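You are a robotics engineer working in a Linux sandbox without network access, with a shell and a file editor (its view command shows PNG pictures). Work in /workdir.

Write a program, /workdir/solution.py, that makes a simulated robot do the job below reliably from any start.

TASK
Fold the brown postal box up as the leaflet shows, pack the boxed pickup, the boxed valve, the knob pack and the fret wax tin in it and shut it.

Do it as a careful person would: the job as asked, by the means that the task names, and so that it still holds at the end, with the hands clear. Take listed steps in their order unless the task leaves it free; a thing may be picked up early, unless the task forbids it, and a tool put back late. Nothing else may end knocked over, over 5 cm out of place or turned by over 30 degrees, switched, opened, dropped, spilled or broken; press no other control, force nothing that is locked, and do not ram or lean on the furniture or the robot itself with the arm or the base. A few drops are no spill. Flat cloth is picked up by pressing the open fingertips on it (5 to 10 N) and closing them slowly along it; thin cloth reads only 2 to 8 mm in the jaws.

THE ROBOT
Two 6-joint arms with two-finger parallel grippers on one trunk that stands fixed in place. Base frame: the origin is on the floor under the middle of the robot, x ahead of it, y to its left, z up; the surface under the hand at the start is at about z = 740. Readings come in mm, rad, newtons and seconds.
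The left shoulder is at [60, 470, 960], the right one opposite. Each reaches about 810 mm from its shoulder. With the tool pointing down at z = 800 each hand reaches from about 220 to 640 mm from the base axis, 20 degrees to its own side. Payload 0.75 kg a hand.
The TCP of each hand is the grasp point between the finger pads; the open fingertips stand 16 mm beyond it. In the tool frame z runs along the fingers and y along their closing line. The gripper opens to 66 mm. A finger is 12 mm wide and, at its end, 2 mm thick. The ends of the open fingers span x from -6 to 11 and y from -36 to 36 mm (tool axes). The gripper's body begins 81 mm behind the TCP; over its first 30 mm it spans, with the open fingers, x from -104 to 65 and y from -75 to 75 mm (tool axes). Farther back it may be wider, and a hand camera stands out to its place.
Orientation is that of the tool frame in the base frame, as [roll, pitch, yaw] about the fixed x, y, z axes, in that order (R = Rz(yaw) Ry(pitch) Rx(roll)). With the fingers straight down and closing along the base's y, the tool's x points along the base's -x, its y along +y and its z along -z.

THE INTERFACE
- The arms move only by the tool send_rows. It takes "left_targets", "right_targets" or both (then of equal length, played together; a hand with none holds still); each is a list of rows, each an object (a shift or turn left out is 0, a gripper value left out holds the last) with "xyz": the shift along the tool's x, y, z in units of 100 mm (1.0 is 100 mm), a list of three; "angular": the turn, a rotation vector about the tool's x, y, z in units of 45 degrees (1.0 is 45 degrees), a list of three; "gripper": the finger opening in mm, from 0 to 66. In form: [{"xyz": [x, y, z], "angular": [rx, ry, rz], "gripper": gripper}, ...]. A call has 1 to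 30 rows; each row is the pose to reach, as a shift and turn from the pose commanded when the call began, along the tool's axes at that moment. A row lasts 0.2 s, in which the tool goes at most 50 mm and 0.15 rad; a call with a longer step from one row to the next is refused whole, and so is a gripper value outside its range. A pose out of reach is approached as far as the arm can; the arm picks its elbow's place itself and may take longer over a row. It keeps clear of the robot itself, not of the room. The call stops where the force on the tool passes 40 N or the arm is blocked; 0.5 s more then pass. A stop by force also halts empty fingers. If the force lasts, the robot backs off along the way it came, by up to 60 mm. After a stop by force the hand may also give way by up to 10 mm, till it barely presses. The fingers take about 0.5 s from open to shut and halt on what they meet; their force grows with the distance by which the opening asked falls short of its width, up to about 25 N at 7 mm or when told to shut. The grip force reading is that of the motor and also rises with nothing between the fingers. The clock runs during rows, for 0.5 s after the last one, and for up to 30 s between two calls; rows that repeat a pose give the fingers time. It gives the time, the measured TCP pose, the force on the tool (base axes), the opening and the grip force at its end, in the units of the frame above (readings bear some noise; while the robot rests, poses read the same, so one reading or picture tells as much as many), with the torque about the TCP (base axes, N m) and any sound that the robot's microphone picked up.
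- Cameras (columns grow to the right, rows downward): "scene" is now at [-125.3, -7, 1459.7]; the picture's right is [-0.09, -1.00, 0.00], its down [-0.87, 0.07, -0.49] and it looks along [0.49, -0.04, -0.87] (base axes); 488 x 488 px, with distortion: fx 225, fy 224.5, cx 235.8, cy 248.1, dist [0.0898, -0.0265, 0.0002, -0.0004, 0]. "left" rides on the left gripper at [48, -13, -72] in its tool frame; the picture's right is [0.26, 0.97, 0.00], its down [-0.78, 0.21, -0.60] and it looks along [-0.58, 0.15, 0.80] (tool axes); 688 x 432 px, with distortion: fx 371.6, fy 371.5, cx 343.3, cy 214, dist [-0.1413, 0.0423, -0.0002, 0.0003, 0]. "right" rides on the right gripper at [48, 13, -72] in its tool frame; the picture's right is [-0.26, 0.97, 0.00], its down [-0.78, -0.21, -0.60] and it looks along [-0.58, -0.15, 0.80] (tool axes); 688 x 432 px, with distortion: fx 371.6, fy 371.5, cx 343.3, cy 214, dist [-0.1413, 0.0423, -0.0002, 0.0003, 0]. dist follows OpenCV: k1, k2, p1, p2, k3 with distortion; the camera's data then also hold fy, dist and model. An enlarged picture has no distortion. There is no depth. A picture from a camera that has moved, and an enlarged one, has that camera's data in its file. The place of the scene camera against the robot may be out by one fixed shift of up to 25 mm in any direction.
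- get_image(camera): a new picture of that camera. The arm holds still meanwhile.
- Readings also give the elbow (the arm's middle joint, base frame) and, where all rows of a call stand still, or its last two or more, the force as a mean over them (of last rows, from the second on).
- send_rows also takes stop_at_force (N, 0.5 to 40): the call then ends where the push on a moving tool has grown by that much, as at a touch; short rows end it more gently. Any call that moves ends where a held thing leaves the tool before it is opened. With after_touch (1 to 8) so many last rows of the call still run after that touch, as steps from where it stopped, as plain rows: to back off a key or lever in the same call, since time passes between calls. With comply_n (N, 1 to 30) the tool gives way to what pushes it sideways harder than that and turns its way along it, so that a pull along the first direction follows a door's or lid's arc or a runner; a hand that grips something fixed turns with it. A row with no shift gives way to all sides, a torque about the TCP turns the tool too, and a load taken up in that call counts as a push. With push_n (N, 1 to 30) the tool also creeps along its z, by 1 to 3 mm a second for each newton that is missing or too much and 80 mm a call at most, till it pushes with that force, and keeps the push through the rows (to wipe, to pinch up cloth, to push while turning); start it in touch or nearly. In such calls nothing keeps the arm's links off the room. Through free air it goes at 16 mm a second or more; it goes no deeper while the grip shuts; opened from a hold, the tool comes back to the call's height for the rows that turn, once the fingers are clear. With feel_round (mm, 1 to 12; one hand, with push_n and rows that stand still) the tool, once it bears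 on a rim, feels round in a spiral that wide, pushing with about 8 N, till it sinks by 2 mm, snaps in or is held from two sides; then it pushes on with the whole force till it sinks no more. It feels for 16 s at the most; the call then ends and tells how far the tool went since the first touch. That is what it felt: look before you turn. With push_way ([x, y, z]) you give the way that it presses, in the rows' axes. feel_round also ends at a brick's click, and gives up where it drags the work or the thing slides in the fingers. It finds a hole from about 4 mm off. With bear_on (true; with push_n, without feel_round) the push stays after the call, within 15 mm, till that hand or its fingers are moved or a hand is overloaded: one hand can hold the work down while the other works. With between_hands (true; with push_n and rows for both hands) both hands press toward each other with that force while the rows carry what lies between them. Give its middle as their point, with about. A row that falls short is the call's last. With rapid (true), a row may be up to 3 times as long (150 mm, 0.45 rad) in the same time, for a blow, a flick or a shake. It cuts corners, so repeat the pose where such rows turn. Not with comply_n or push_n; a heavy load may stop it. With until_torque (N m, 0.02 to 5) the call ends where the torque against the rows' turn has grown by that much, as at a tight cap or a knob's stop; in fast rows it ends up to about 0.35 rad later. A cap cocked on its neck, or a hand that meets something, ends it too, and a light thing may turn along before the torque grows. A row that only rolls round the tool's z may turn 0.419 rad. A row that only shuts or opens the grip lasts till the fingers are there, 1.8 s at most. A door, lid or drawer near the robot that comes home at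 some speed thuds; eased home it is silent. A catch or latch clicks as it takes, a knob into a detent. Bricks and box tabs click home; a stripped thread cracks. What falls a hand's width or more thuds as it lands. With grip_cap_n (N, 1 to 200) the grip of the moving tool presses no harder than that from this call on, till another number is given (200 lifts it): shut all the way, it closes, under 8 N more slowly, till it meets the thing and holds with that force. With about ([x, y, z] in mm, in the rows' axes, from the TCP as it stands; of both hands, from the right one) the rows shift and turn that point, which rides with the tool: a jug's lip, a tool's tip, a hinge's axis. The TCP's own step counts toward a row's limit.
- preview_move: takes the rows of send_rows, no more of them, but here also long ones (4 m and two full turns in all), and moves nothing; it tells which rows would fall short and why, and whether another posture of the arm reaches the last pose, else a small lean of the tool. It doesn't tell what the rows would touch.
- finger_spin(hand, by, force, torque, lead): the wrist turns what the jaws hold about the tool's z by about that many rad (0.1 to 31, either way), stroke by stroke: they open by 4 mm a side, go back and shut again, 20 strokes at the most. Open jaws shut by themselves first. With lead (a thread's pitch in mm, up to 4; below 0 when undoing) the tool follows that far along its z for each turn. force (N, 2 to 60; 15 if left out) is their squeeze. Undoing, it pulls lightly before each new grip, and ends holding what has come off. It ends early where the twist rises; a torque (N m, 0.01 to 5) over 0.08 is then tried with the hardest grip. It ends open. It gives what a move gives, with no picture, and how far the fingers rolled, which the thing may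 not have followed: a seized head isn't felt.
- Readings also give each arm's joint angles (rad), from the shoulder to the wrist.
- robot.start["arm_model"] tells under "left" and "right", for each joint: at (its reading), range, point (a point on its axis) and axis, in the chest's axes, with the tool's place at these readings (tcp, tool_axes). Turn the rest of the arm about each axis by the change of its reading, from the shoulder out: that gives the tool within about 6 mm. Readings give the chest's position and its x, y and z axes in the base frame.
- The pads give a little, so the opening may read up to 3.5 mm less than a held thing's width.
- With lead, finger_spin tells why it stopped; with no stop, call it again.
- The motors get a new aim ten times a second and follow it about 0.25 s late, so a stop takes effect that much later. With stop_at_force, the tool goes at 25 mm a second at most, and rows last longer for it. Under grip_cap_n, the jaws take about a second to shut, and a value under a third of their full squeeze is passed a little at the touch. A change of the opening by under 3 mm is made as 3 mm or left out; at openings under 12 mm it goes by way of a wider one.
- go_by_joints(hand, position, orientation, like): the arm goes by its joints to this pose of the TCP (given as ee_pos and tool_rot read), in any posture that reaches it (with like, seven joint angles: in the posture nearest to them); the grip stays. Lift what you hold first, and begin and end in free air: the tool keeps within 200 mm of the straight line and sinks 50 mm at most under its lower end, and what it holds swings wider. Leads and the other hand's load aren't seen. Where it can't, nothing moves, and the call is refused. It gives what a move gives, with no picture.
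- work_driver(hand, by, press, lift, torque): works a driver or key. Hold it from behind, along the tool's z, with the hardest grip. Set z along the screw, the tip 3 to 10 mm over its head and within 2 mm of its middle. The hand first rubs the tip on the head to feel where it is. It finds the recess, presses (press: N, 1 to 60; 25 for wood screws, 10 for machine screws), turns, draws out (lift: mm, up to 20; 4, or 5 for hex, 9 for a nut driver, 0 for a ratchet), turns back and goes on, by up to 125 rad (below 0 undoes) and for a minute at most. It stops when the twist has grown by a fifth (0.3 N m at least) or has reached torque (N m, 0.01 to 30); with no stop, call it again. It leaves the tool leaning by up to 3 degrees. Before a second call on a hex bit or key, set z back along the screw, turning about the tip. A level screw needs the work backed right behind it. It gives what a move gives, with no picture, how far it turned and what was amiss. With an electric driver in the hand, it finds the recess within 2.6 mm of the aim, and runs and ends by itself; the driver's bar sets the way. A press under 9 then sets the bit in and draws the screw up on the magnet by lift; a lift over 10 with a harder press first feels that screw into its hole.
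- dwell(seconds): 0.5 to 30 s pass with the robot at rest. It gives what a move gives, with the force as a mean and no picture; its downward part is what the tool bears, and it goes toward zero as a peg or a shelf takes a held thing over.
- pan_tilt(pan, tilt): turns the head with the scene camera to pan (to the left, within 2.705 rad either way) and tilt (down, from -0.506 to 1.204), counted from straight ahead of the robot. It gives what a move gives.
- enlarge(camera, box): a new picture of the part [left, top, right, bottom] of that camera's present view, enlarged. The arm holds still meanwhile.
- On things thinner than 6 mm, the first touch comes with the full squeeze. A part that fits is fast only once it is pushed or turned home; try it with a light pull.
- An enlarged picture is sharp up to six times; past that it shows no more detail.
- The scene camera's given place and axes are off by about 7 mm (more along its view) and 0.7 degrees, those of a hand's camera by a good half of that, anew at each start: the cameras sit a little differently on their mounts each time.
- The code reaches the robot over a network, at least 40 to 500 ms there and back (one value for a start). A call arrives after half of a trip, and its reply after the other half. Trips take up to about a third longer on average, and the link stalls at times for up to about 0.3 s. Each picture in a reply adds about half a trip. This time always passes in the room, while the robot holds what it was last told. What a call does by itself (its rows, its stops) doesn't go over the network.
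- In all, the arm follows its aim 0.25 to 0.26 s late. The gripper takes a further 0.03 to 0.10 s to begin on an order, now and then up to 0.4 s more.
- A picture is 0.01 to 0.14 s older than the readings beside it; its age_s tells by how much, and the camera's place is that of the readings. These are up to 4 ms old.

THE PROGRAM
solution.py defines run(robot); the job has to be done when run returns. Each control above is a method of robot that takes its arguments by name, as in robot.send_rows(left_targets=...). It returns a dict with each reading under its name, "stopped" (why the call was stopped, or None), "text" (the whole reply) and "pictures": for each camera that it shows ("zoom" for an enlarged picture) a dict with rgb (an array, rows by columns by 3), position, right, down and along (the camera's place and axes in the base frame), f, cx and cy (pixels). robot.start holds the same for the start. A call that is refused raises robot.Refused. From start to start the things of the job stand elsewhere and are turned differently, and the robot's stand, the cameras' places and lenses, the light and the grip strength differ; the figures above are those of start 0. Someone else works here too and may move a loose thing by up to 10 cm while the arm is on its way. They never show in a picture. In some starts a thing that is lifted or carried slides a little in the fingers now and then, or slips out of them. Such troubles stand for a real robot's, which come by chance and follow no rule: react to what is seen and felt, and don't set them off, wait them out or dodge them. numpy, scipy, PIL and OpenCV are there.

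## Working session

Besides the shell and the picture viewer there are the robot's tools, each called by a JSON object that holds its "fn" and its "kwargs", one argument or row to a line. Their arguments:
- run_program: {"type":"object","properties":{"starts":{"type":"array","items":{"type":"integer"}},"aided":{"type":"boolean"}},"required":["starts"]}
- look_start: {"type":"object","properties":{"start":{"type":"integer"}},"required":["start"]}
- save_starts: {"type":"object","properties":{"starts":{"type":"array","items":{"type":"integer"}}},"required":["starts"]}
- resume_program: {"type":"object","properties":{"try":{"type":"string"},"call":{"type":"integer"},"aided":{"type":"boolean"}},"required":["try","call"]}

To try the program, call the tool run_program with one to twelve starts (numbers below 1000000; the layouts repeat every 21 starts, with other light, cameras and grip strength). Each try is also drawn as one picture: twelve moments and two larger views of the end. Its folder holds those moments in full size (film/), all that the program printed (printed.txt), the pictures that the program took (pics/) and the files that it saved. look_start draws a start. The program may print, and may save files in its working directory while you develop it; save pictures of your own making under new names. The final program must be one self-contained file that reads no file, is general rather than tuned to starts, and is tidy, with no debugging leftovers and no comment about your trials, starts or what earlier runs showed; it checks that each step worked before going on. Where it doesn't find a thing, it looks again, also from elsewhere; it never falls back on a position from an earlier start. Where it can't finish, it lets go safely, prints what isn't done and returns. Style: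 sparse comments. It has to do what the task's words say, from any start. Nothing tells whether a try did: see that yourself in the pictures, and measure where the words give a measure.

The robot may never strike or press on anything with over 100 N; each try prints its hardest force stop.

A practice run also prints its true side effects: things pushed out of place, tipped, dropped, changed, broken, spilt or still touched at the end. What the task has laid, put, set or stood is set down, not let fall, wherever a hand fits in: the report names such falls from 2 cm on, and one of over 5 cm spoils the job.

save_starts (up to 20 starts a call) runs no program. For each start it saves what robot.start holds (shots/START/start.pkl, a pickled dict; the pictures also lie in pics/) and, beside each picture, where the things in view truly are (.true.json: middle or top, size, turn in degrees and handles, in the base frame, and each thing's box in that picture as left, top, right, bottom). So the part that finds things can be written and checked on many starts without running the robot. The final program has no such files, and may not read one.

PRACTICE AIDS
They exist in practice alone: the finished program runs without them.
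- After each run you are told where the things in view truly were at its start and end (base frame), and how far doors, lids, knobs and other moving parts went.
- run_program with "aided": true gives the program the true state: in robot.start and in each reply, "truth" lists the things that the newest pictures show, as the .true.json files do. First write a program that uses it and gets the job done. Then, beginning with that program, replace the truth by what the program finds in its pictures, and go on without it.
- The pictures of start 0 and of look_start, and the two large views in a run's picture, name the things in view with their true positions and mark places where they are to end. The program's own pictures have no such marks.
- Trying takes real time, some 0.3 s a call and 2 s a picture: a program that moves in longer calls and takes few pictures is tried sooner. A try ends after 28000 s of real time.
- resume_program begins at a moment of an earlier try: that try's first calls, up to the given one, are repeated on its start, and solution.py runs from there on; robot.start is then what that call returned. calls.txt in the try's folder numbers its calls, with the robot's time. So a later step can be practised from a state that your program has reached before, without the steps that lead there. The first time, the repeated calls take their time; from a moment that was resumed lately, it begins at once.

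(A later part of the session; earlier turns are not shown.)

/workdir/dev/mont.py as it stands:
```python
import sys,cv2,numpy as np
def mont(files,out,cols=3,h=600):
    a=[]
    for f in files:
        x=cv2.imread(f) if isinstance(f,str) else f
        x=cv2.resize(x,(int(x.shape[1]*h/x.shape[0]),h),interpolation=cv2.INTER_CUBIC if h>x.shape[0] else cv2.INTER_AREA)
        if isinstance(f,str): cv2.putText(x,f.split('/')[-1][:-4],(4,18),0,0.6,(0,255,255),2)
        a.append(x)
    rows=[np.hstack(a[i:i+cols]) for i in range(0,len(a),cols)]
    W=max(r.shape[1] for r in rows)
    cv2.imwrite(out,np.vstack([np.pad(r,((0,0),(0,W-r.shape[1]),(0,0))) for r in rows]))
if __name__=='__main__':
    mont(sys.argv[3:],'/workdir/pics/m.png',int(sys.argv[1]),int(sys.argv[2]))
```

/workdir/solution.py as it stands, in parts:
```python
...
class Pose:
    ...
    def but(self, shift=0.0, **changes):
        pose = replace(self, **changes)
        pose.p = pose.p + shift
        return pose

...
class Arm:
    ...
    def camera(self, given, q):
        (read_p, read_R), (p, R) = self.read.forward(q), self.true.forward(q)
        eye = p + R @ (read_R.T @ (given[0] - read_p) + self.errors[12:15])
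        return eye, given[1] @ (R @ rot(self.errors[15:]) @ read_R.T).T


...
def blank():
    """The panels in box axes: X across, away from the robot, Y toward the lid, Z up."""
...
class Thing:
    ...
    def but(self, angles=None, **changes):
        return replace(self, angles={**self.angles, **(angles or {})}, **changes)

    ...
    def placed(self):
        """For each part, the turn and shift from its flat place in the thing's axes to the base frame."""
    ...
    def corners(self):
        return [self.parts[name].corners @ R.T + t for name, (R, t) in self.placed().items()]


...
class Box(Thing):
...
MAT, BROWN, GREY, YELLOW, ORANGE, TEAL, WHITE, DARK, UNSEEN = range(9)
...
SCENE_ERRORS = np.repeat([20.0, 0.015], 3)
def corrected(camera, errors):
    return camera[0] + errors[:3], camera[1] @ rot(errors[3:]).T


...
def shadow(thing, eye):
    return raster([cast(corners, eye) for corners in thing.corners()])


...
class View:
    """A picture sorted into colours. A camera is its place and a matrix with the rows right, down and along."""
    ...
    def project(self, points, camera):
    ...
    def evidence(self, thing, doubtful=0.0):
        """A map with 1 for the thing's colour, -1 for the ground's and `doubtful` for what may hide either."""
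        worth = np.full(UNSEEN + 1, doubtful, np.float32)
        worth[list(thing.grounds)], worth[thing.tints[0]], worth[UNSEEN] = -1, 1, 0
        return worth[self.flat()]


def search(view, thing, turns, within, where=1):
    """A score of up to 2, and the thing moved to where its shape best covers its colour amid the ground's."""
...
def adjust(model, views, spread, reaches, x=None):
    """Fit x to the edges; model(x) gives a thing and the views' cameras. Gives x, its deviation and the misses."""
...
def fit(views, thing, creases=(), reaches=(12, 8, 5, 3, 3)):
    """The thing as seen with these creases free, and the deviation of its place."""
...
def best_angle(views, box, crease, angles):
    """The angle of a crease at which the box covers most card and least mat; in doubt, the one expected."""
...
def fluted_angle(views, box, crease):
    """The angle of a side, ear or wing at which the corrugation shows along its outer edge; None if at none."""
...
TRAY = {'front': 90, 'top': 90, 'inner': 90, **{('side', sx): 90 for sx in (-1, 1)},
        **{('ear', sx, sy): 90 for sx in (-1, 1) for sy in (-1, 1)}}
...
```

```bash
cd /workdir; python3 - <<'E'
import cv2,numpy as np,sys
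sys.path.insert(0,'dev')
from mont import mont
a=[]
for s in (127,128,129,130,131,132,134,135,136):
    x=cv2.imread(f'runs/075_start{s}/film.png')[600:1000]
    x=np.hstack([x[90:270,200:440].repeat(2,0).repeat(2,1)[:360], cv2.resize(x[:,640:],(576,360))])
    cv2.putText(x,str(s),(4,24),0,0.9,(0,255,255),2); a.append(x)
mont(a,'pics/ends.png',2,300)
E
tail -75 runs/075_start133/calls.txt | cut -c1-110; grep -n "def see_box" -A48 solution.py
```

```text
349 856.0 s send_rows
350 864.8 s dwell
351 868.8 s send_rows
352 870.5 s send_rows
353 870.8 s enlarge
354 871.5 s enlarge
355 874.5 s send_rows
356 876.4 s send_rows
357 878.4 s send_rows
358 884.6 s send_rows
359 900.4 s dwell
360 903.5 s send_rows
361 907.6 s send_rows
362 907.9 s enlarge
363 910.1 s send_rows
364 912.0 s send_rows
365 913.8 s send_rows
366 917.6 s send_rows
367 922.0 s send_rows
368 923.0 s send_rows
369 925.7 s send_rows
370 926.7 s send_rows
371 927.0 s enlarge
372 930.0 s send_rows
373 932.3 s send_rows
374 932.6 s enlarge
375 934.2 s send_rows
376 936.2 s send_rows
377 936.5 s enlarge
378 937.3 s enlarge
379 940.5 s send_rows
380 942.3 s send_rows
381 944.5 s send_rows
382 946.1 s send_rows
383 948.3 s send_rows
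384 950.2 s send_rows
385 953.8 s send_rows
386 956.2 s send_rows
387 957.2 s send_rows
388 959.8 s send_rows
389 960.9 s send_rows
390 961.2 s enlarge
391 964.3 s send_rows
392 966.5 s send_rows
393 966.9 s enlarge
394 968.5 s send_rows
395 970.6 s send_rows
396 970.9 s enlarge
397 971.6 s enlarge
398 974.9 s send_rows
399 976.8 s send_rows
400 978.8 s send_rows
401 980.4 s send_rows
402 982.4 s send_rows
403 984.2 s send_rows
404 987.9 s send_rows
405 990.3 s send_rows
406 991.3 s send_rows
407 993.9 s send_rows
408 994.9 s send_rows
409 995.2 s enlarge
410 998.4 s send_rows
411 1000.7 s send_rows
412 1001.0 s enlarge
413 1002.7 s send_rows
414 1004.7 s send_rows
415 1005.0 s enlarge
416 1005.8 s enlarge
417 1009.0 s send_rows
418 1010.8 s send_rows
419 1013.1 s send_rows
420 1014.7 s send_rows
421 1016.7 s send_rows
422 1018.5 s send_rows
423 1022.1 s send_rows
816:    def see_box(self, expected=None, doubts=None, hand=None):
817-        """Find the box again and measure creases: `expected` has their new angles, `doubts` their possible ones."""
818-        box = self.box.but(expected)
819-        shapes = [box] + [box.but({crease: angle}) for crease in doubts or () for angle in doubts[crease]]
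820-        corners = np.vstack([corners for shape in shapes for corners in shape.corners()])
821-        views = [self.overlook(np.vstack([corners - (60, 60, 0), corners + (60, 60, 0)]))]
822-        if not self.pinned and not doubts:
823-            near, far = search(views[0], box, (-3, 0, 3), 10), search(views[0], box, range(-80, 81, 4), 150)
824-            box = far[1] if far[0] > near[0] + 0.15 else box
825-        if hand:
826-            views.append(self.look(hand))
827-        for crease, angles in (doubts or {}).items():
828-            box = box.but({crease: best_angle(views, box, crease, angles)})
829-        seen, deviation = fit(views, box, [crease for crease in box.angles if crease not in self.locked])
830-        if deviation > 3:
831-            raise Failed('the box is not seen well')
832-        self.box = box.but({crease: seen.angles[crease] for crease in (*(expected or ()), *(doubts or ()))},
833-                           xy=seen.xy, yaw=seen.yaw)
834-        for crease in doubts or ():
835-            angle = fluted_angle(views, self.box, crease) if isinstance(crease, tuple) else None
836-            if angle is not None:
837-                self.box = self.box.but({crease: angle})
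838-        return self.box
839-
840-    def inspect(self, hand, doubts, y=None):
841-        """Measure the creases from above with a hand's camera."""
842-        end = 1 if hand == self.box.hands[1] else -1
843-        self.reach(hand, Pose(self.box.p(0, end * 85 if y is None else y, 170), self.box.tool(90 - 90 * end, 0), 0))
844-        return self.see_box(doubts=doubts, hand=hand).angles
845-
846-    def pin(self, hand, x, y, z=3, tilt=None, touch=shut_tip):
847-        """Hold the box down with shut fingers."""
848-        if self.pinned == (hand, x, y):
849-            return
850-        for other in sorted(HANDS, key=lambda h: self.pose(h).push.any()):
851-            self.park(other)
852-        for _ in range(TRIES):
853-            self.square_up()
854-            box = self.box
855-            pose = touch(box.p(x, y, z), box.tool(-90, 0, tilt or (43 if hand == box.hands[1] else -40)))
856-            self.reach(hand, pose.but(10 * UP - 15 * pose.R[:, 2]))
857-            if np.linalg.norm(self.see_box().p(x, y, z) - pose.p) < 6:
858-                self.move({hand: pose.but(8 * UP)}, step=10)
859-                self.move({hand: [pose, pose.but(push=-10 * UP)]}, step=3, hold=1)
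860-                if np.linalg.norm(self.see_box().p(x, y, z) - pose.p) < 10:
861-                    self.pinned = hand, x, y
862-                    return
863-            self.park(hand)
864-        raise Failed('the box does not keep its place')
```

View /workdir/pics/ends.png

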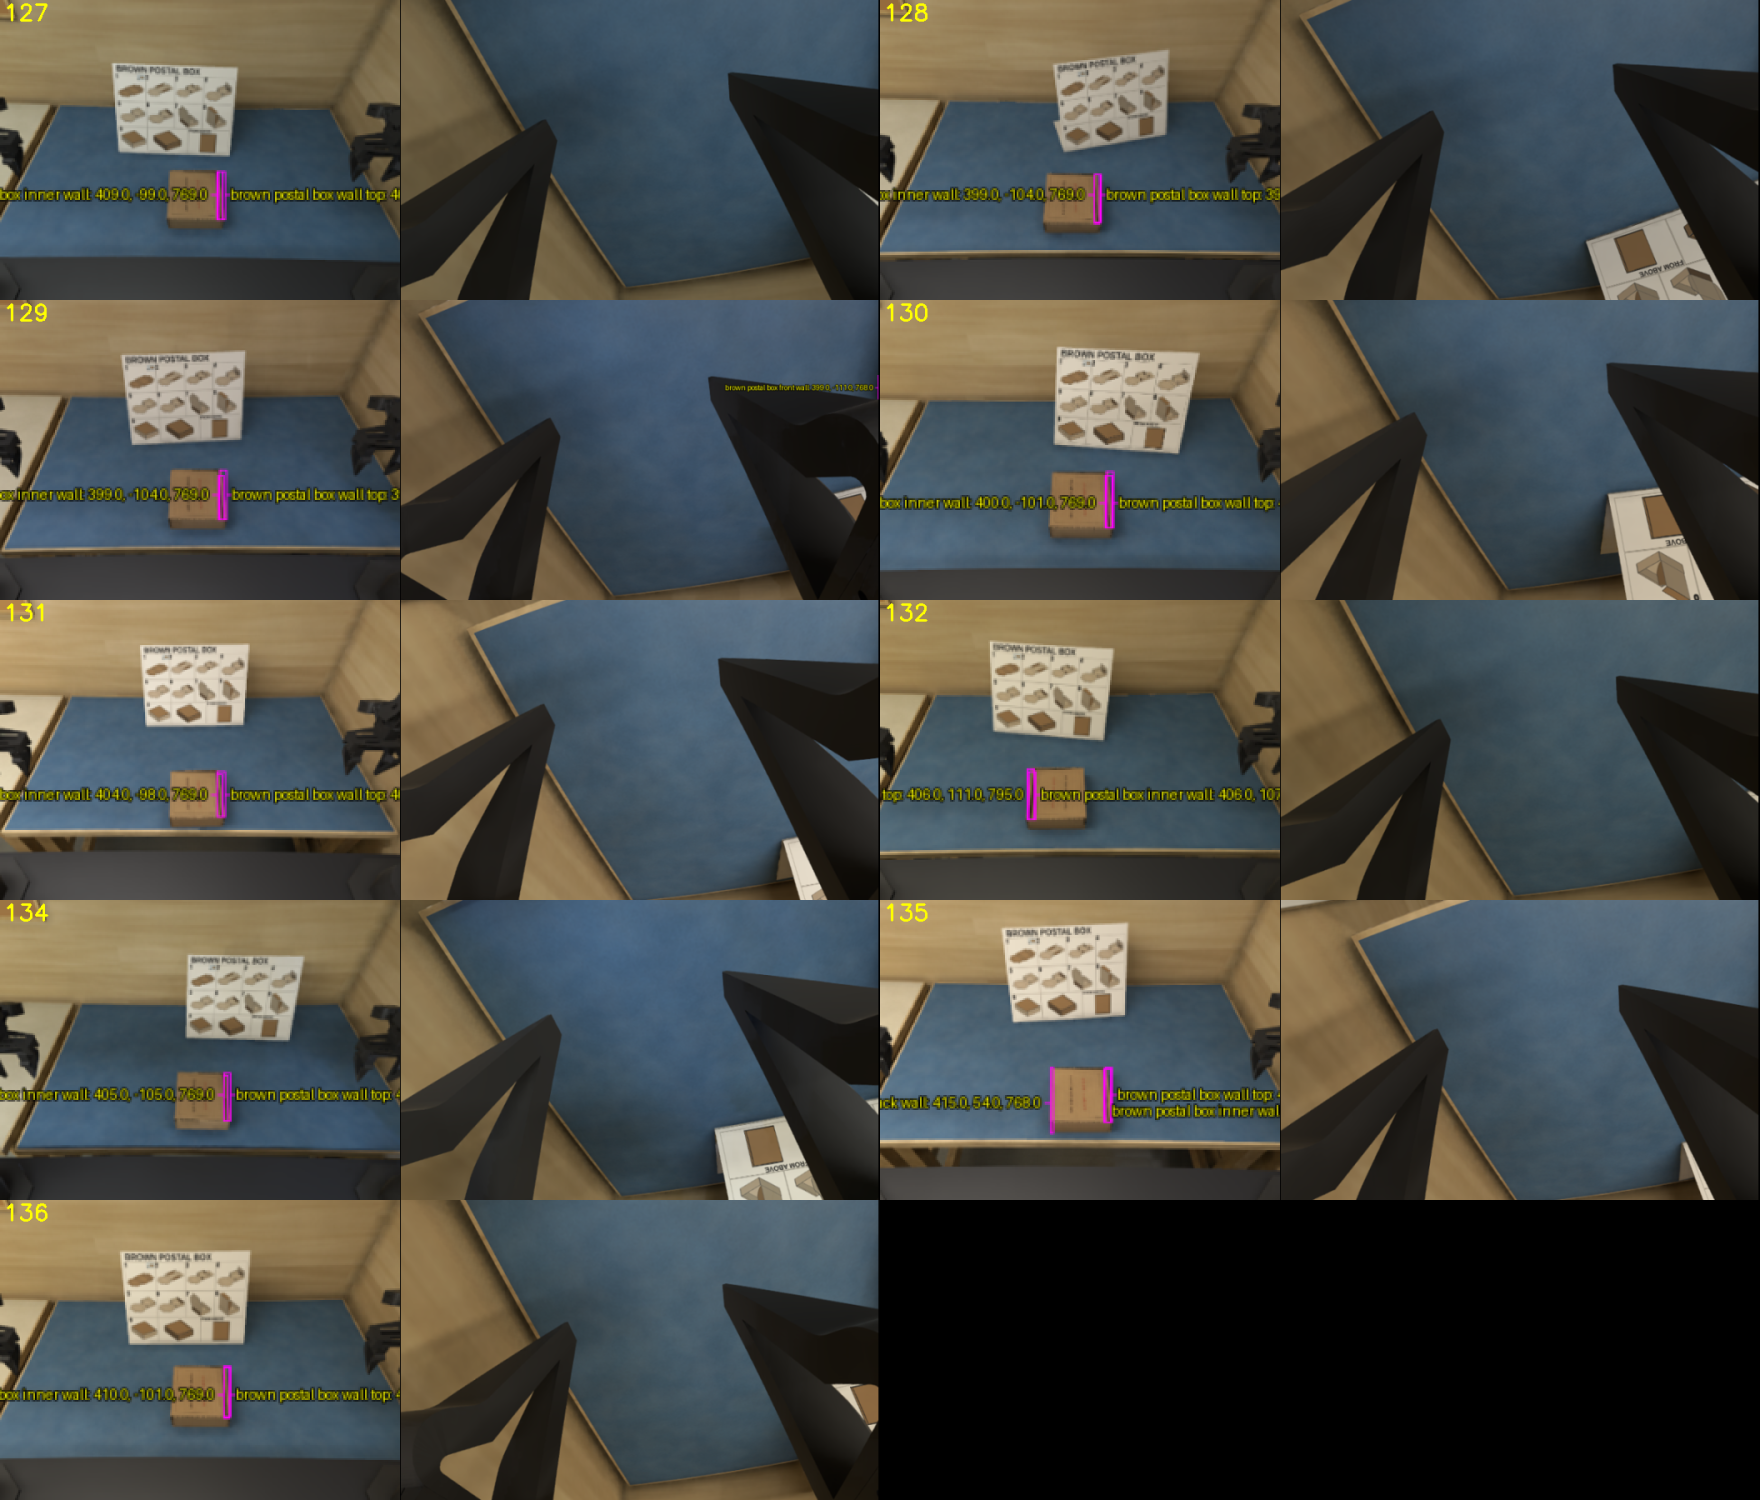

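```bash
cd /workdir; python3 dev/mont.py 4 400 $(for n in 390 402 403 412 421 424 427 428 441 444 447 448; do echo runs/075_start133/pics/${n}_zoom.png; done)
```

```text
(no output)
```

View /workdir/pics/m.png

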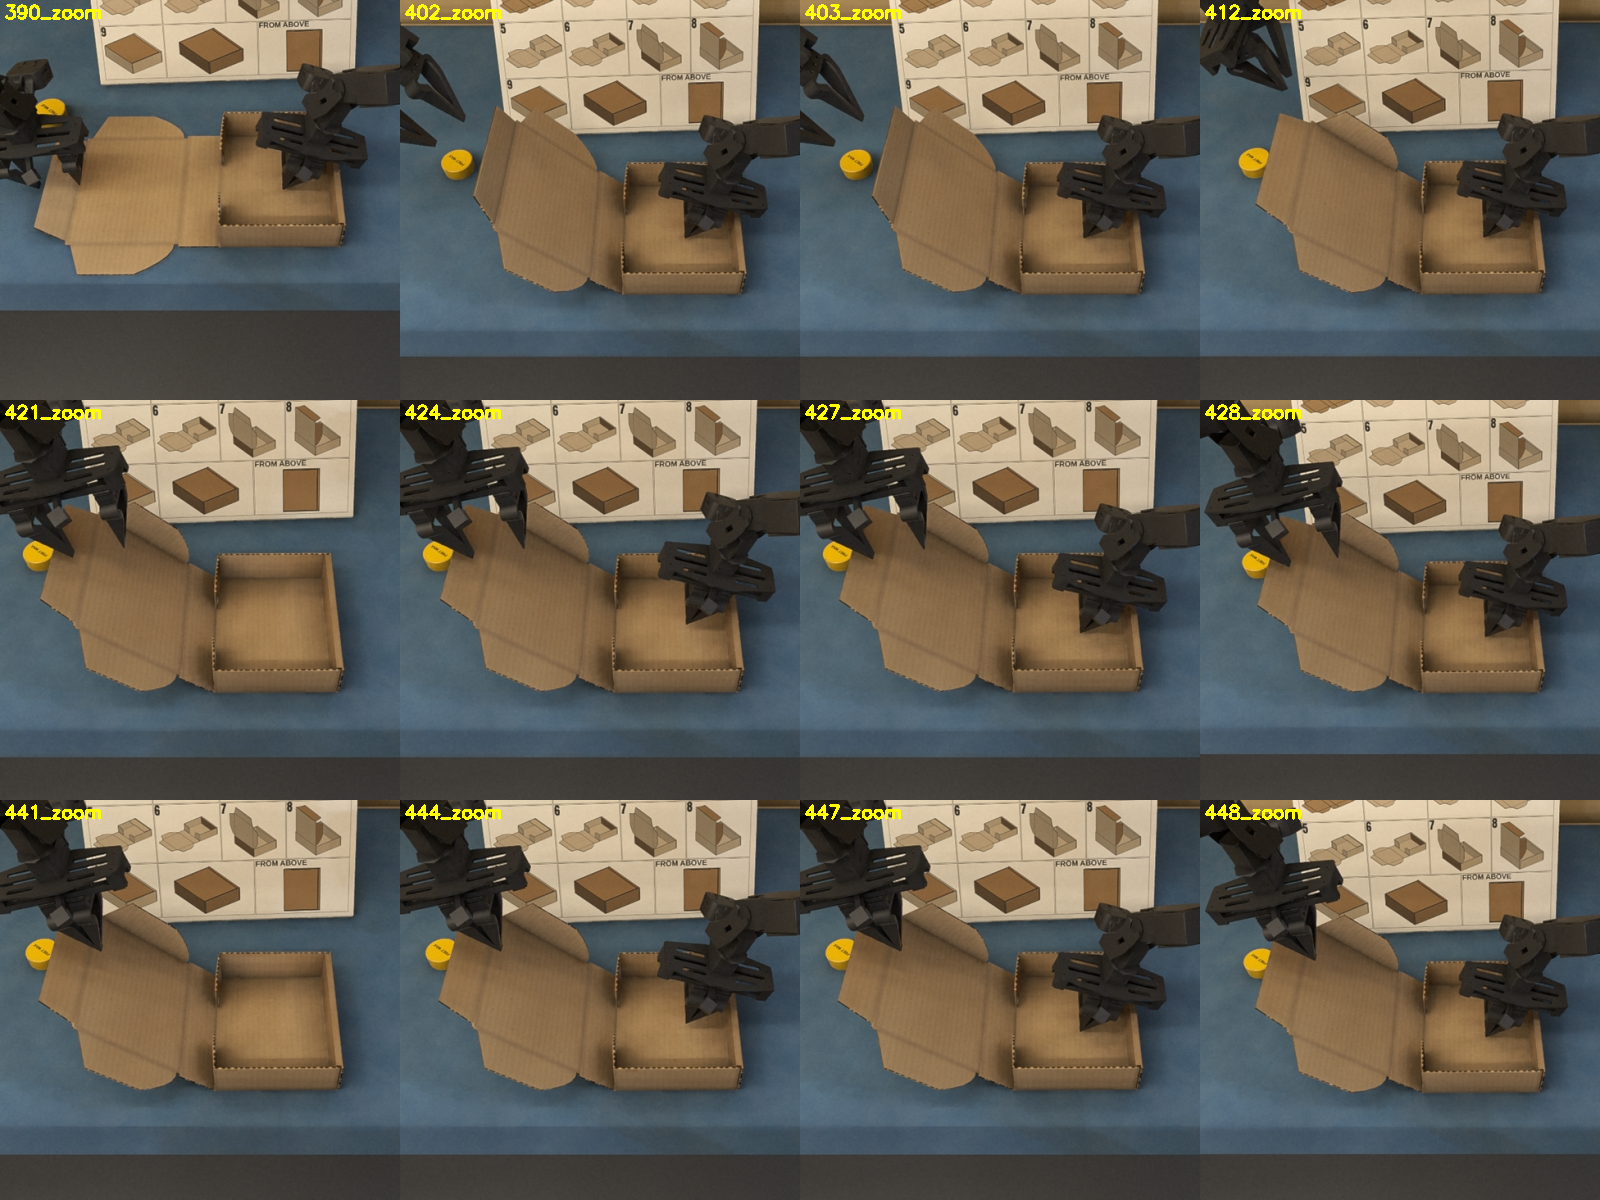

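```bash
cd /workdir; sed -n '/^class View/,/^class Job\|^LID_CREASES/p' solution.py | sed -n 1,230p; grep -n "def overlook" -A16 solution.py; grep -n "def look" -A14 solution.py; grep -n "def park" -A16 solution.py; grep -n "def is_aside" -A5 solution.py; cat runs/075_start133/pics/412_zoom.json
```

```text
class View:
    """A picture sorted into colours. A camera is its place and a matrix with the rows right, down and along."""

    def __init__(self, picture, q=None):
        self.picture, self.q, self.f = picture, q, picture['f']
        axes = np.array([picture[axis] for axis in ('right', 'down', 'along')])
        self.camera = self.given = np.array(picture['position']), axes
        rgb = cv2.GaussianBlur(picture['rgb'].astype(np.float32), (0, 0), 0.8)
        light, self.shade = rgb.sum(-1), np.log(picture['rgb'].sum(-1, dtype=np.float32) + 30)
        self.tint = (rgb[..., :2] - rgb[..., 2:]) / (light[..., None] + 30)
        mat_tint, mat_light = mat_colour(self.tint[::3, ::3].reshape(-1, 2), light[::3, ::3].ravel())
        tinge = 0.6 * (mat_tint - TINTS[MAT])
        self.tint -= tinge
        tints = np.vstack([mat_tint - tinge, TINTS[1:]])
        self.labels = COLOURS[((self.tint[..., None, :] - tints) ** 2).sum(-1).argmin(-1)]
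        self.labels[(self.labels == GREY) & (light > 1.35 * mat_light)] = WHITE
        self.labels[light < 0.3 * mat_light] = DARK

    def project(self, points, camera):
        seen, lens = (points - camera[0]) @ camera[1].T, self.picture
        x, y = np.moveaxis(seen[..., :2] / np.maximum(seen[..., 2:], 1), -1, 0)
        k1, k2, p1, p2, k3 = lens.get('dist', np.zeros(5))
        r2 = np.minimum(x * x + y * y, 2.5)
        k = 1 + r2 * (k1 + r2 * (k2 + r2 * k3))
        x, y = x * k + 2 * p1 * x * y + p2 * (r2 + 2 * x * x), y * k + p1 * (r2 + 2 * y * y) + 2 * p2 * x * y
        pixels = np.stack([self.f * x + lens['cx'], lens.get('fy', self.f) * y + lens['cy']], -1)
        return np.where(seen[..., 2:] > 20, pixels, -1e3)

    def flat(self):
        """The colours as a map of the table."""
        return sample(self.labels, self.project(GRID, self.camera), UNSEEN)

    def evidence(self, thing, doubtful=0.0):
        """A map with 1 for the thing's colour, -1 for the ground's and `doubtful` for what may hide either."""
        worth = np.full(UNSEEN + 1, doubtful, np.float32)
        worth[list(thing.grounds)], worth[thing.tints[0]], worth[UNSEEN] = -1, 1, 0
        return worth[self.flat()]


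def search(view, thing, turns, within, where=1):
    """A score of up to 2, and the thing moved to where its shape best covers its colour amid the ground's."""
    evidence, best = np.minimum(view.evidence(thing), where), (-np.inf, thing)
    for turn in turns:
        turned = thing.but(yaw=thing.yaw + np.radians(turn))
        inside = shadow(turned, view.camera[0])
        if not inside.any():
            continue
        around = cv2.dilate(inside, np.ones((15, 15), np.uint8)) - cv2.dilate(inside, np.ones((3, 3), np.uint8))
        x, y, w, h = cv2.boundingRect(inside + around)
        pattern = (inside / inside.sum() - around / around.sum())[y:y + h, x:x + w].astype(np.float32)
        corner = np.maximum(np.array([x, y]) - int(within / CELL), 0)
        part = evidence[corner[1]:y + h + int(within / CELL), corner[0]:x + w + int(within / CELL)]
        _, score, _, at = cv2.minMaxLoc(cv2.matchTemplate(part, pattern, cv2.TM_CCORR))
        if score > best[0]:
            best = score, turned.but(xy=thing.xy + (corner + at - (x, y)) * CELL)
    return best


def outline(thing, eye):
    """Points of the thing's outline as seen from the eye: part, place on it, place, direction and outward normal."""
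    found = []
    for index, (name, (R, t)) in enumerate(thing.placed().items()):
        part = thing.parts[name]
        (points, along, out), local_eye = part.rim, (eye - t) @ R
        sight = points - local_eye
        points = points - np.outer(np.sign(sight[:, 2] * (sight * out).sum(1)), UP * part.thick / 2)
        normal = unit(np.cross(points - local_eye, along))
        normal *= np.sign(((points - part.middle) * normal).sum(1, keepdims=True))
        found.append((np.full(len(points), index), points, points @ R.T + t, along @ R.T, normal @ R.T))
    found = [np.concatenate(column) for column in zip(*found)]
    bare = sample(shadow(thing, eye), cells(cast(found[2] + 3.5 * found[4], eye)), 1) == 0
    return [column[bare] for column in found]


def edges(view, camera, thing, reach):
    """Pair outline points with colour edges up to `reach` pixels off; an edge is given as its plane of sight."""
    eye, axes = camera
    index, local, points, along, normal = outline(thing, eye)
    pixel = normal * np.linalg.norm(points - eye, axis=1, keepdims=True) / view.f
    offsets = np.arange(-reach - 4, reach + 4.1, 0.5)
    pixels = view.project(points[:, None] + pixel[:, None] * offsets[:, None], camera)
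    labels = sample(view.labels, pixels, UNSEEN)
    tint = np.stack([sample(view.tint[..., i], pixels, 0) for i in (0, 1)], -1)
    change = np.maximum(((tint[:, 7:-9] - tint[:, 9:-7]) * unit(tint[:, :-16] - tint[:, 16:] + 1e-6)).sum(-1), 0)
    offsets = offsets[8:-8]
    fitting = np.isin(labels[:, :-16], thing.tints) & np.isin(labels[:, 16:], thing.grounds)
    merit = change * fitting / (1 + (offsets / reach) ** 2)
    near = np.clip(merit.argmax(1)[:, None] + np.arange(-4, 5), 0, len(offsets) - 1)
    weight = np.take_along_axis(change, near, 1) ** 2 + 1e-12
    seen = points + pixel * ((weight * offsets[near]).sum(1) / weight.sum(1))[:, None]
    good = merit.max(1) > 0.008
    return index[good], local[good], view.f * unit(np.cross(seen - eye, along))[good] @ axes.T


def adjust(model, views, spread, reaches, x=None):
    """Fit x to the edges; model(x) gives a thing and the views' cameras. Gives x, its deviation and the misses."""
    def misses(x):
        thing, cameras = model(x)
        R, t = map(np.array, zip(*thing.placed().values()))
        sights = [(np.einsum('nij,nj->ni', R[index], local) + t[index] - eye) @ axes.T
                  for (index, local, _), (eye, axes) in zip(pairs, cameras)]
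        return np.concatenate([(unit(sight) * pair[2]).sum(1) for sight, pair in zip(sights, pairs)])

    x = np.zeros(len(spread)) if x is None else x
    for reach in reaches:
        thing, cameras = model(x)
        pairs = [edges(view, camera, thing, reach) for view, camera in zip(views, cameras)]
        miss, scale = misses(x), max(0.6, reach / 5)
        J = np.stack([(misses(x + step) - miss) / step.sum() for step in np.diag(spread * 1e-3)], 1)
        step = np.zeros(len(x))
        for _ in range(8):
            weight = 1 / (1 + ((miss + J @ step) / scale) ** 2) ** 1.5 / scale ** 2 / 6
            H = J.T @ (J * weight[:, None]) + np.diag(spread ** -2.0)
            step = -np.linalg.solve(H, J.T @ (weight * miss) + x / spread ** 2)
        x = x + step
    return x, np.sqrt(np.diag(np.linalg.inv(H))), np.abs(misses(x))


def fit(views, thing, creases=(), reaches=(12, 8, 5, 3, 3)):
    """The thing as seen with these creases free, and the deviation of its place."""
    def model(x):
        angles = {crease: thing.angles.get(crease, 0) + turn for crease, turn in zip(creases, x[3:])}
        return thing.but(angles, xy=thing.xy + x[:2], yaw=thing.yaw + x[2]), [view.camera for view in views]

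    x, deviation, _ = adjust(model, views, np.r_[10, 10, 0.1, [6] * len(creases)], reaches)
    return model(x)[0], deviation[:2].max()


def best_angle(views, box, crease, angles):
    """The angle of a crease at which the box covers most card and least mat; in doubt, the one expected."""
    maps = [(view.evidence(box, -0.3), view.camera[0]) for view in views]

    def cover(angle):
        folded = box.but({crease: angle})
        covered = sum((evidence * shadow(folded, eye)).sum() for evidence, eye in maps)
        return covered - abs(angle - box.angles.get(crease, 0))

    return max([box.angles.get(crease, 0), *angles], key=cover)


def fluted_angle(views, box, crease):
    """The angle of a side, ear or wing at which the corrugation shows along its outer edge; None if at none."""
    x, y, _ = box.parts[crease].corners.T
    ends, angles = y[abs(x) == abs(x).max()], range(-50, 120)
    along = np.arange(ends.min() + 3, ends.max() - 1, 0.5)
    edge = np.stack(np.broadcast_arrays(x[abs(x).argmax()], along, CARD / 2), -1)
    points = np.array([edge @ R.T + t for R, t in (box.but({crease: angle}).placed()[crease] for angle in angles)])
    shade = np.array([sample(view.shade, view.project(points, view.camera), 0) for view in views])
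    ripple = np.clip(shade - gaussian_filter1d(shade, 8), -0.4, 0.4) @ np.exp(2j * np.pi * along / FLUTE)
    strength = np.linalg.norm(ripple, axis=0) / np.sqrt(len(along))
    return angles[strength.argmax()] if strength.max() > 0.85 else None


def calibrate(rig, box, scene, views):
    """Fit the errors of the scene camera and the arms. Gives the flat blank and the share of its edges that agree."""
    def model(x):
        rig.scene_errors = x[3:9]
        for arm, errors in zip(rig.arms.values(), x[9:].reshape(2, -1)):
            arm.calibrate(errors)
        cameras = [rig.arms[hand].camera(view.given, view.q) for hand, view in used]
        return box.but(xy=box.xy + x[:2], yaw=box.yaw + x[2]), [corrected(scene.given, x[3:9])] + cameras

    spread, x = np.r_[50, 50, 0.1, SCENE_ERRORS, ARM_ERRORS, ARM_ERRORS], None
    for count, reaches in ((1, (90, 70, 50, 35, 25)), (3, (50, 35, 25, 15, 10)), (None, (30, 20, 12, 8, 5, 4, 3))):
        used = [(hand, view) for hand in HANDS for view in views[hand][:count]]
        x, _, miss = adjust(model, [scene] + [view for _, view in used], spread, reaches, x)
    return model(x)[0], np.mean(miss < 1)


# ---------------------------------------------------------------- the job

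# Where the box lies for folding its sides and for all later steps: x, and y toward its front wall's hand.
SIDES_PLACE, TRAY_PLACE = (415.0, 28.0), (402.0, 32.0)
TRIES = 4
# Place in box axes, spin, lean and tilt, for a hand whose shoulder lies toward +Y.
CALIBRATION_POSES = [
    (-40, 60, 260, -90, -15, 15), (-130, 100, 220, -105, -10, 60), (-40, -90, 220, -120, -20, 40),
    (-90, 120, 100, -120, 10, -30), (0, -80, 130, 0, 30, 0), (-100, 250, 100, 0, 0, -20), (30, 270, 100, 45, -10, 10),
    (-40, 240, 130, 0, 20, 60), (30, 320, 80, -30, 50, 20), (-30, 320, 100, -90, -10, 50)]
# Corners of the gripper's rail and of the brackets on it, in tool axes.
HULL = np.array([(x, y, z) for xs, ys, zs in (((-28, 28), (-77, 77), (-81, -125)), ((-111,), (-22, 22), (-94, -150)),
                                              ((66,), (-24, 24), (-68, -95)))
                 for x in xs for y in ys for z in zs], float)
GRASP_LEAN = 22
ALL_ROUND = range(0, 360, 30)
LID_CREASES = 'back', 'lid', 'flap'
303:    def overlook(self, points):
304-        """An enlarged scene picture that takes in these points."""
305-        pixels = self.scene.project(points, corrected(self.scene.given, self.scene_errors))
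306-        middle, half = (pixels.min(0) + pixels.max(0)) / 2, np.ptp(pixels, axis=0).max() / 2
307-        size = np.array(self.scene.labels.shape[::-1])
308-        half = np.clip(half, size.min() / 12, size.min() / 2)
309-        middle = np.clip(middle, half, size - half)
310-        box = np.r_[middle - half, middle + half].round().astype(int).tolist()
311-        view = View(self.call('enlarge', camera='scene', box=box)['pictures']['zoom'])
312-        view.camera = corrected(view.given, self.scene_errors)
313-        return view
314-
315-
316-# ---------------------------------------------------------------- things
317-
318-CARD, FLUTE = 2.9, 7.6
319-RIM_STEP = 3.0
298:    def look(self, hand):
299-        view = View(self.call('get_image', camera=hand)['pictures'][hand], joints(self.last, hand))
300-        view.camera = self.arms[hand].camera(view.given, view.q)
301-        return view
302-
303-    def overlook(self, points):
304-        """An enlarged scene picture that takes in these points."""
305-        pixels = self.scene.project(points, corrected(self.scene.given, self.scene_errors))
306-        middle, half = (pixels.min(0) + pixels.max(0)) / 2, np.ptp(pixels, axis=0).max() / 2
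307-        size = np.array(self.scene.labels.shape[::-1])
308-        half = np.clip(half, size.min() / 12, size.min() / 2)
309-        middle = np.clip(middle, half, size - half)
310-        box = np.r_[middle - half, middle + half].round().astype(int).tolist()
311-        view = View(self.call('enlarge', camera='scene', box=box)['pictures']['zoom'])
312-        view.camera = corrected(view.given, self.scene_errors)
793:    def park(self, hand):
794-        end = 1 if hand == self.box.hands[1] else -1
795-        place = self.work_place()
796-        pose = self.above(Pose(place.p(0, end * 210, 0), place.tool(-90, 0, end * 15), self.pose(hand).grip), 130)
797-        if self.is_aside(hand):
798-            self.transit({hand: pose})
799-        elif np.linalg.norm(self.pose(hand).tcp - pose.tcp) > 30:
800-            self.reach(hand, pose)
801-
802-    def withdraw(self, hand):
803-        """Let go and back away along the fingers."""
804-        pose, self.pinned = self.pose(hand).slack(), None
805-        if not self.is_aside(hand):
806-            loose = pose.but(grip=min(66, self.opening(hand) + 40) if self.opening(hand) > 0.7 else 0)
807-            self.move({hand: [pose, loose]}, hold=2, grip_cap_n=200)
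808-            away = loose.but(-50 * pose.R[:, 2]) if pose.p[2] < TABLE + 230 else loose
809-            self.move({hand: [away, self.above(away, 130)]}, step=15)
--
1084:    def parking(self, hand, item):
1085-        shoulder = self.arms[hand].true.points[1, :2]
1086-        own = distances(shadow(item, self.scene.camera[0])) < 12
1087-        free = (self.mat | own | (raster(self.box.corners()) > 0)).astype(np.uint8)
1088-        free = cv2.morphologyEx(free, cv2.MORPH_CLOSE, np.ones((5, 5), np.uint8))
1089-        radius, reach = np.hypot(*item.size[:2]) / 2, np.linalg.norm(GRID[..., :2] - shoulder, axis=-1)
1090-        lack = (np.maximum(radius + 10 - distances(self.needed_room()), 0) + np.maximum(52 - distances(free == 0), 0)
1091-                + np.maximum(abs(reach - 430) - 120, 0))
1092-        return GRID[..., :2].reshape(-1, 2)[np.argmin(30 * lack + np.linalg.norm(GRID[..., :2] - item.xy, axis=-1))]
1093-
1094-    def set_aside(self, name):
1095-        """Move a thing to a free place within easy reach."""
1096-        item = self.items[name]
1097-        hand = self.nearer_hand(item.xy)
1098-        xy = self.parking(hand, item)
1099-        if self.plan_carry(hand, item, xy, ALL_ROUND)[0] > 20:
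1100-            self.slide(hand, name, xy)
781:    def is_aside(self, hand):
782-        return abs(self.pose(hand).p[1]) > 400 and self.pose(hand).p[2] > TABLE + 200
783-
784-    def aside(self, *hands):
785-        for hand in hands or HANDS:
786-            if not self.is_aside(hand):
{"position": [-111.2, 0.1, 1474.0], "right": [0.0014, -1.0, 0.0], "down": [-0.7836, -0.0011, -0.6212], "along": [0.6212, 0.0008, -0.7836], "f": 728.0, "cx": 318.1, "cy": 244.3, "age_s": 0.123}
```

```bash
cd /workdir; sed -n '/^class Box/,/^class Item\|^# ------/p' solution.py | head -70; grep -n "^TRAY" -A3 solution.py; grep -n "^def corrected" -A6 solution.py; grep -n "^class Thing" -A32 solution.py; grep -n "grounds" solution.py | head; grep -n "^TINTS\|^COLOURS\|^MAT" -A2 solution.py
```

```text
class Box(Thing):
    @property
    def hands(self):
        """The hand at the front wall's end and the hand at the lid's end."""
        return ('right', 'left') if np.cos(self.yaw) > 0 else ('left', 'right')

    @property
    def lid_rise(self):
        return self.angles.get('back', 0) + self.angles.get('lid', 0)

    def spot(self, panel, angles, x, y, z=CARD / 2):
        R, t = self.but(angles).placed()[panel]
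        return R @ np.array([x, y, z], float) + t

    def carried(self, pose, other, turning):
        """The pose that is to the other box what this pose is to this one."""
        return pose.but(p=other.p(*self.local(pose.p)), R=other.R @ self.R.T @ pose.R if turning else pose.R)

    def tool(self, spin, lean, tilt=0):
        """The hand's camera side bears `spin` from +Y toward +X; the wrist leans to it and tilts across it."""
        M = self.R @ rot([0, 0, -np.radians(spin)]) @ rot([0, np.radians(tilt), 0]) @ rot([-np.radians(lean), 0, 0])
        return tool_axes(-M[:, 2], M[:, 1])


def tool_axes(z, x):
    return np.column_stack([x, np.cross(z, x), z])


def block(length, width, height):
    return {'body': Part(np.array([(1, 1), (-1, 1), (-1, -1), (1, -1)]) * (length / 2, width / 2), height)}


def disc(width, height):
    return {'body': Part([(width / 2 * cosd(a), width / 2 * sind(a)) for a in range(0, 360, 15)], height)}


# ---------------------------------------------------------------- sight
696:TRAY = {'front': 90, 'top': 90, 'inner': 90, **{('side', sx): 90 for sx in (-1, 1)},
697-        **{('ear', sx, sy): 90 for sx in (-1, 1) for sy in (-1, 1)}}
698-
699-
467:def corrected(camera, errors):
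468-    return camera[0] + errors[:3], camera[1] @ rot(errors[3:]).T
469-
470-
471-def sample(image, pixels, outside):
472-    index = np.moveaxis(pixels[..., ::-1], -1, 0)
473-    return map_coordinates(image, index, order=int(image.dtype == np.float32), cval=outside)
370:class Thing:
371-    name: str
372-    parts: dict
373-    tints: tuple
374-    grounds: tuple
375-    xy: np.ndarray = (450.0, 0.0)
376-    yaw: float = 0.0
377-    angles: dict = field(default_factory=dict)
378-
379-    def __post_init__(self):
380-        self.xy = np.array(self.xy, float)
381-        self.origin, self.R = np.r_[self.xy, TABLE], rot(self.yaw * UP)
382-        self.R[:, 0] *= np.sign(self.R[0, 0])
383-
384-    def but(self, angles=None, **changes):
385-        return replace(self, angles={**self.angles, **(angles or {})}, **changes)
386-
387-    def p(self, x, y, z):
388-        return self.origin + self.d(x, y, z)
389-
390-    def d(self, x, y, z):
391-        return self.R @ np.array([x, y, z], float)
392-
393-    def local(self, p):
394-        return (p - self.origin) @ self.R
395-
396-    def placed(self):
397-        """For each part, the turn and shift from its flat place in the thing's axes to the base frame."""
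398-        places = {None: (self.R, self.origin)}
399-        for name, part in self.parts.items():
400-            (R, t), (u, v), crease = places[part.parent], part.way, np.r_[part.crease, CARD / 2]
401-            fold = rot(np.radians(self.angles.get(name, 0)) * np.array([v, -u, 0]))
402-            places[name] = R @ fold, t + R @ (crease - fold @ crease)
374:    grounds: tuple
544:        worth[list(thing.grounds)], worth[thing.tints[0]], worth[UNSEEN] = -1, 1, 0
594:    fitting = np.isin(labels[:, :-16], thing.tints) & np.isin(labels[:, 16:], thing.grounds)
457:MAT, BROWN, GREY, YELLOW, ORANGE, TEAL, WHITE, DARK, UNSEEN = range(9)
458-# Red and green less blue, as parts of the three colours' sum. Warm colours pale in a bright picture.
459:TINTS = np.array([(-0.145, -0.065), (0.155, 0.09), (0, 0.01), (0.4, 0.32), (0.42, 0.16), (-0.15, 0.025),
460-                  (0.25, 0.135), (0.24, 0.21), (0.32, 0.115), (-0.22, 0.005)], np.float32)
461:COLOURS = np.array([MAT, BROWN, GREY, YELLOW, ORANGE, TEAL, BROWN, YELLOW, ORANGE, TEAL], np.uint8)
462-CELL = 2.0
463-GRID = np.stack(np.meshgrid(np.arange(100, 950, CELL), np.arange(-720, 720, CELL), [TABLE]), -1)[:, :, 0]
```

```bash
cd /workdir; grep -n "Box(" solution.py; cat > dev/w133.py <<'E'
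import sys,json,cv2,numpy as np,re
sys.path.insert(0,'/workdir'); sys.path.insert(0,'/workdir/dev')
import solution as S
from mont import mont
src=open('/workdir/solution.py').read()
expr=re.search(r"(Box\('.*\))\s*$",src,re.M)
print(expr and expr.group(1))
def load(p):
    d=json.load(open(p+'.json')); d['rgb']=cv2.imread(p+'.png')[...,::-1].copy(); return d
E
python3 dev/w133.py; ls runs/075_start133/pics | grep -v json | tail -30 | tr '\n' ' '; sed -n '/^class Job/,/def square_up/p' solution.py | head -40
```

```text
419:class Box(Thing):
744:        self.box = Box('postal box', blank(), (BROWN,), (MAT, WHITE))
Box('postal box', blank(), (BROWN,), (MAT, WHITE))
312_zoom.png 315_zoom.png 318_zoom.png 324_zoom.png 339_zoom.png 341_right.png 347_zoom.png 367_zoom.png 368_right.png 373_zoom.png 374_zoom.png 378_zoom.png 381_zoom.png 384_zoom.png 390_zoom.png 402_zoom.png 403_zoom.png 412_zoom.png 421_zoom.png 424_zoom.png 427_zoom.png 428_zoom.png 441_zoom.png 444_zoom.png 447_zoom.png 448_zoom.png 460_zoom.png 464_zoom.png 467_zoom.png 468_zoom.png class Job(Packer):
    """The folds, in the leaflet's order."""

    def scoop(self, hand, panel, hinge, radius, tool, push, top):
        """Lift an edge that lies flat, `radius` from `hinge`, by pushing on it with the inside of an open finger."""
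        other, way = self.pinned[0], self.box.parts[panel].way
        pin, firm = self.pose(other), self.pose(other).but(push=-18 * UP)

        def ray(angle):
            return out * cosd(angle) + UP * sind(angle)

        for tries in range(2 * TRIES):
            if self.box.spot(panel, {}, *(hinge + radius * np.array(way)), 0)[2] > TABLE + 8:
                return
            crease, out = self.box.p(*hinge, 0), self.box.d(*way, 0)
            start, edge = (one_finger(crease + r * out, tool(0), out, 60) for r in (radius + 6, radius))
            if not tries:
                self.reach(hand, start.but(8 * UP))
            down = -4 * UP
            self.move({hand: [start, start.but(push=down), edge.but(push=down), edge.but(push=down - push * out)],
                       other: [pin, firm, firm, firm.but(push=firm.push + 0.8 * push * out)]}, step=3, hold=1)
            felt = crease + out * ((self.tip(hand) - crease) @ out - radius)
            arc = [start.but(p=felt + radius * ray(a), R=tool(max(0, a - 7)), push=2 * ray(a + 90) - push * ray(a))
                   for a in (3, 6, 10, *np.linspace(15, top, 7))]
            self.move({hand: arc}, step=5, turn=0.06)
            high, loaded = self.pose(hand).slack(), self.opening(hand)
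            away = [high.but(p=felt + (radius + 3) * ray(top)), high.but(p=felt + (radius + 9) * ray(top - 5)),
                    start.but(p=felt + (radius + 12) * ray(top - 18)), start.but(p=crease + (radius + 9) * ray(8))]
            self.move({hand: away, other: pin}, step=8, turn=0.06)
            angle = self.see_box(doubts={panel: range(0, 60, 4)}).angles[panel]
            if loaded > self.opening(hand) + 0.9:
                self.box = self.box.but({panel: max(angle, 14)})
        raise Failed('the edge slips off the finger')

    def fold_side(self, sx):
        front, back = self.box.hands
        crease, (depth, y) = ('side', sx), (21.3, -10) if sx > 0 else (22.3, 15)
        doubts = {crease: range(0, 100, 8), **{('ear', sx, sy): range(-45, 1, 5) for sy in (-1, 1)}}
        self.pin(back, -72 if sx > 0 else 58, y + 35)
        angle = self.inspect(front, doubts)[crease] if crease in self.box.angles else 0
```

```bash
cd /workdir; cat > dev/w133.py <<'E'
import sys,json,cv2,numpy as np,glob
sys.path.insert(0,'/workdir'); sys.path.insert(0,'/workdir/dev')
import solution as S
from solution import *
from mont import mont
def load(p):
    d=json.load(open(p+'.json')); d['rgb']=cv2.imread(p+'.png')[...,::-1].copy(); return d
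out=[]
for n in ('412','428','448'):
    v=View(load(f'/workdir/runs/075_start133/pics/{n}_zoom'))
    box=Box('postal box', blank(), (BROWN,), (MAT, WHITE),xy=(407,-29),yaw=0.0,angles={**TRAY,'back':39,'lid':3,'flap':-3,('wing',1):87})
    x,_,miss=adjust(lambda x:(box,[corrected(v.given,x)]),[v],np.array(SCENE_ERRORS),(30,20,12,8,5,3))
    v.camera=corrected(v.given,x); print(n,x.round(3),np.mean(miss<1))
    ev=v.evidence(box,-0.3); c=('wing',1)
    cov=[(ev*shadow(box.but({c:a}),v.camera[0])).sum() for a in range(0,130,10)]
    print(' cover',(np.array(cov)-max(cov)).round())
    b=box
    doubts = {'back': range(0, 95, 5), 'lid': range(0, 45, 5), **dict.fromkeys(('flap', c), range(0, 100, 10))}
    for cr,an in doubts.items(): b=b.but({cr:best_angle([v],b,cr,an)})
    seen,dev=fit([v],b,['back','lid','flap',c])
    print(' best',[b.angles[k] for k in doubts],'fit',[round(seen.angles[k],1) for k in doubts],'flute',fluted_angle([v],seen,c))
    im=v.picture['rgb'][...,::-1].copy()
    for a,col in ((87,(0,255,0)),(20,(0,0,255))):
        R,t=box.but({c:a}).placed()[c]
        px=v.project(box.parts[c].corners@R.T+t,v.camera).astype(np.int32)
        cv2.polylines(im,[px],True,col,1)
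    pal=np.array([(200,80,0),(40,90,160),(128,128,128),(0,255,255),(0,128,255),(200,200,0),(255,255,255),(0,0,0),(0,0,0)],np.uint8)
    out+=[im[60:330,20:330],pal[v.labels][60:330,20:330]]
mont(out,'/workdir/pics/m.png',4,400)
E
python3 dev/w133.py
```

```text
412 [ 1.7289e+01  2.0372e+01 -1.2000e+01 -2.9000e-02  6.0000e-03 -6.0000e-03] 0.7612293144208038
 cover [ -369.  -113.    -9.     0.   -33.   -70.  -112.  -126.  -120.  -180.
  -445.  -770. -1138.]
 best [40, 3, -3, 20] fit [np.float64(39.5), np.float64(4.0), np.float64(-2.5), np.float64(15.0)] flute None
428 [ 1.6657e+01  1.6515e+01 -1.5399e+01 -2.2000e-02  2.0000e-03 -9.0000e-03] 0.835
 cover [-306.  -80.  -25.   -0.  -19.  -38.  -48.  -49.  -12.    0. -214. -510.
 -816.]
 best [39, 3, 0, 87] fit [np.float64(40.5), np.float64(1.4), np.float64(0.2), np.float64(86.5)] flute None
448 [ 1.5550e+01 -2.0000e-03 -1.9691e+01 -1.0000e-03 -1.0000e-03 -9.0000e-03] 0.8383084577114428
 cover [ -311.   -56.    -4.     0.   -33.   -71.   -95.   -97.   -67.   -44.
  -326.  -658. -1045.]
 best [39, 3, 0, 87] fit [np.float64(38.9), np.float64(3.0), np.float64(-1.3), np.float64(86.9)] flute None
```

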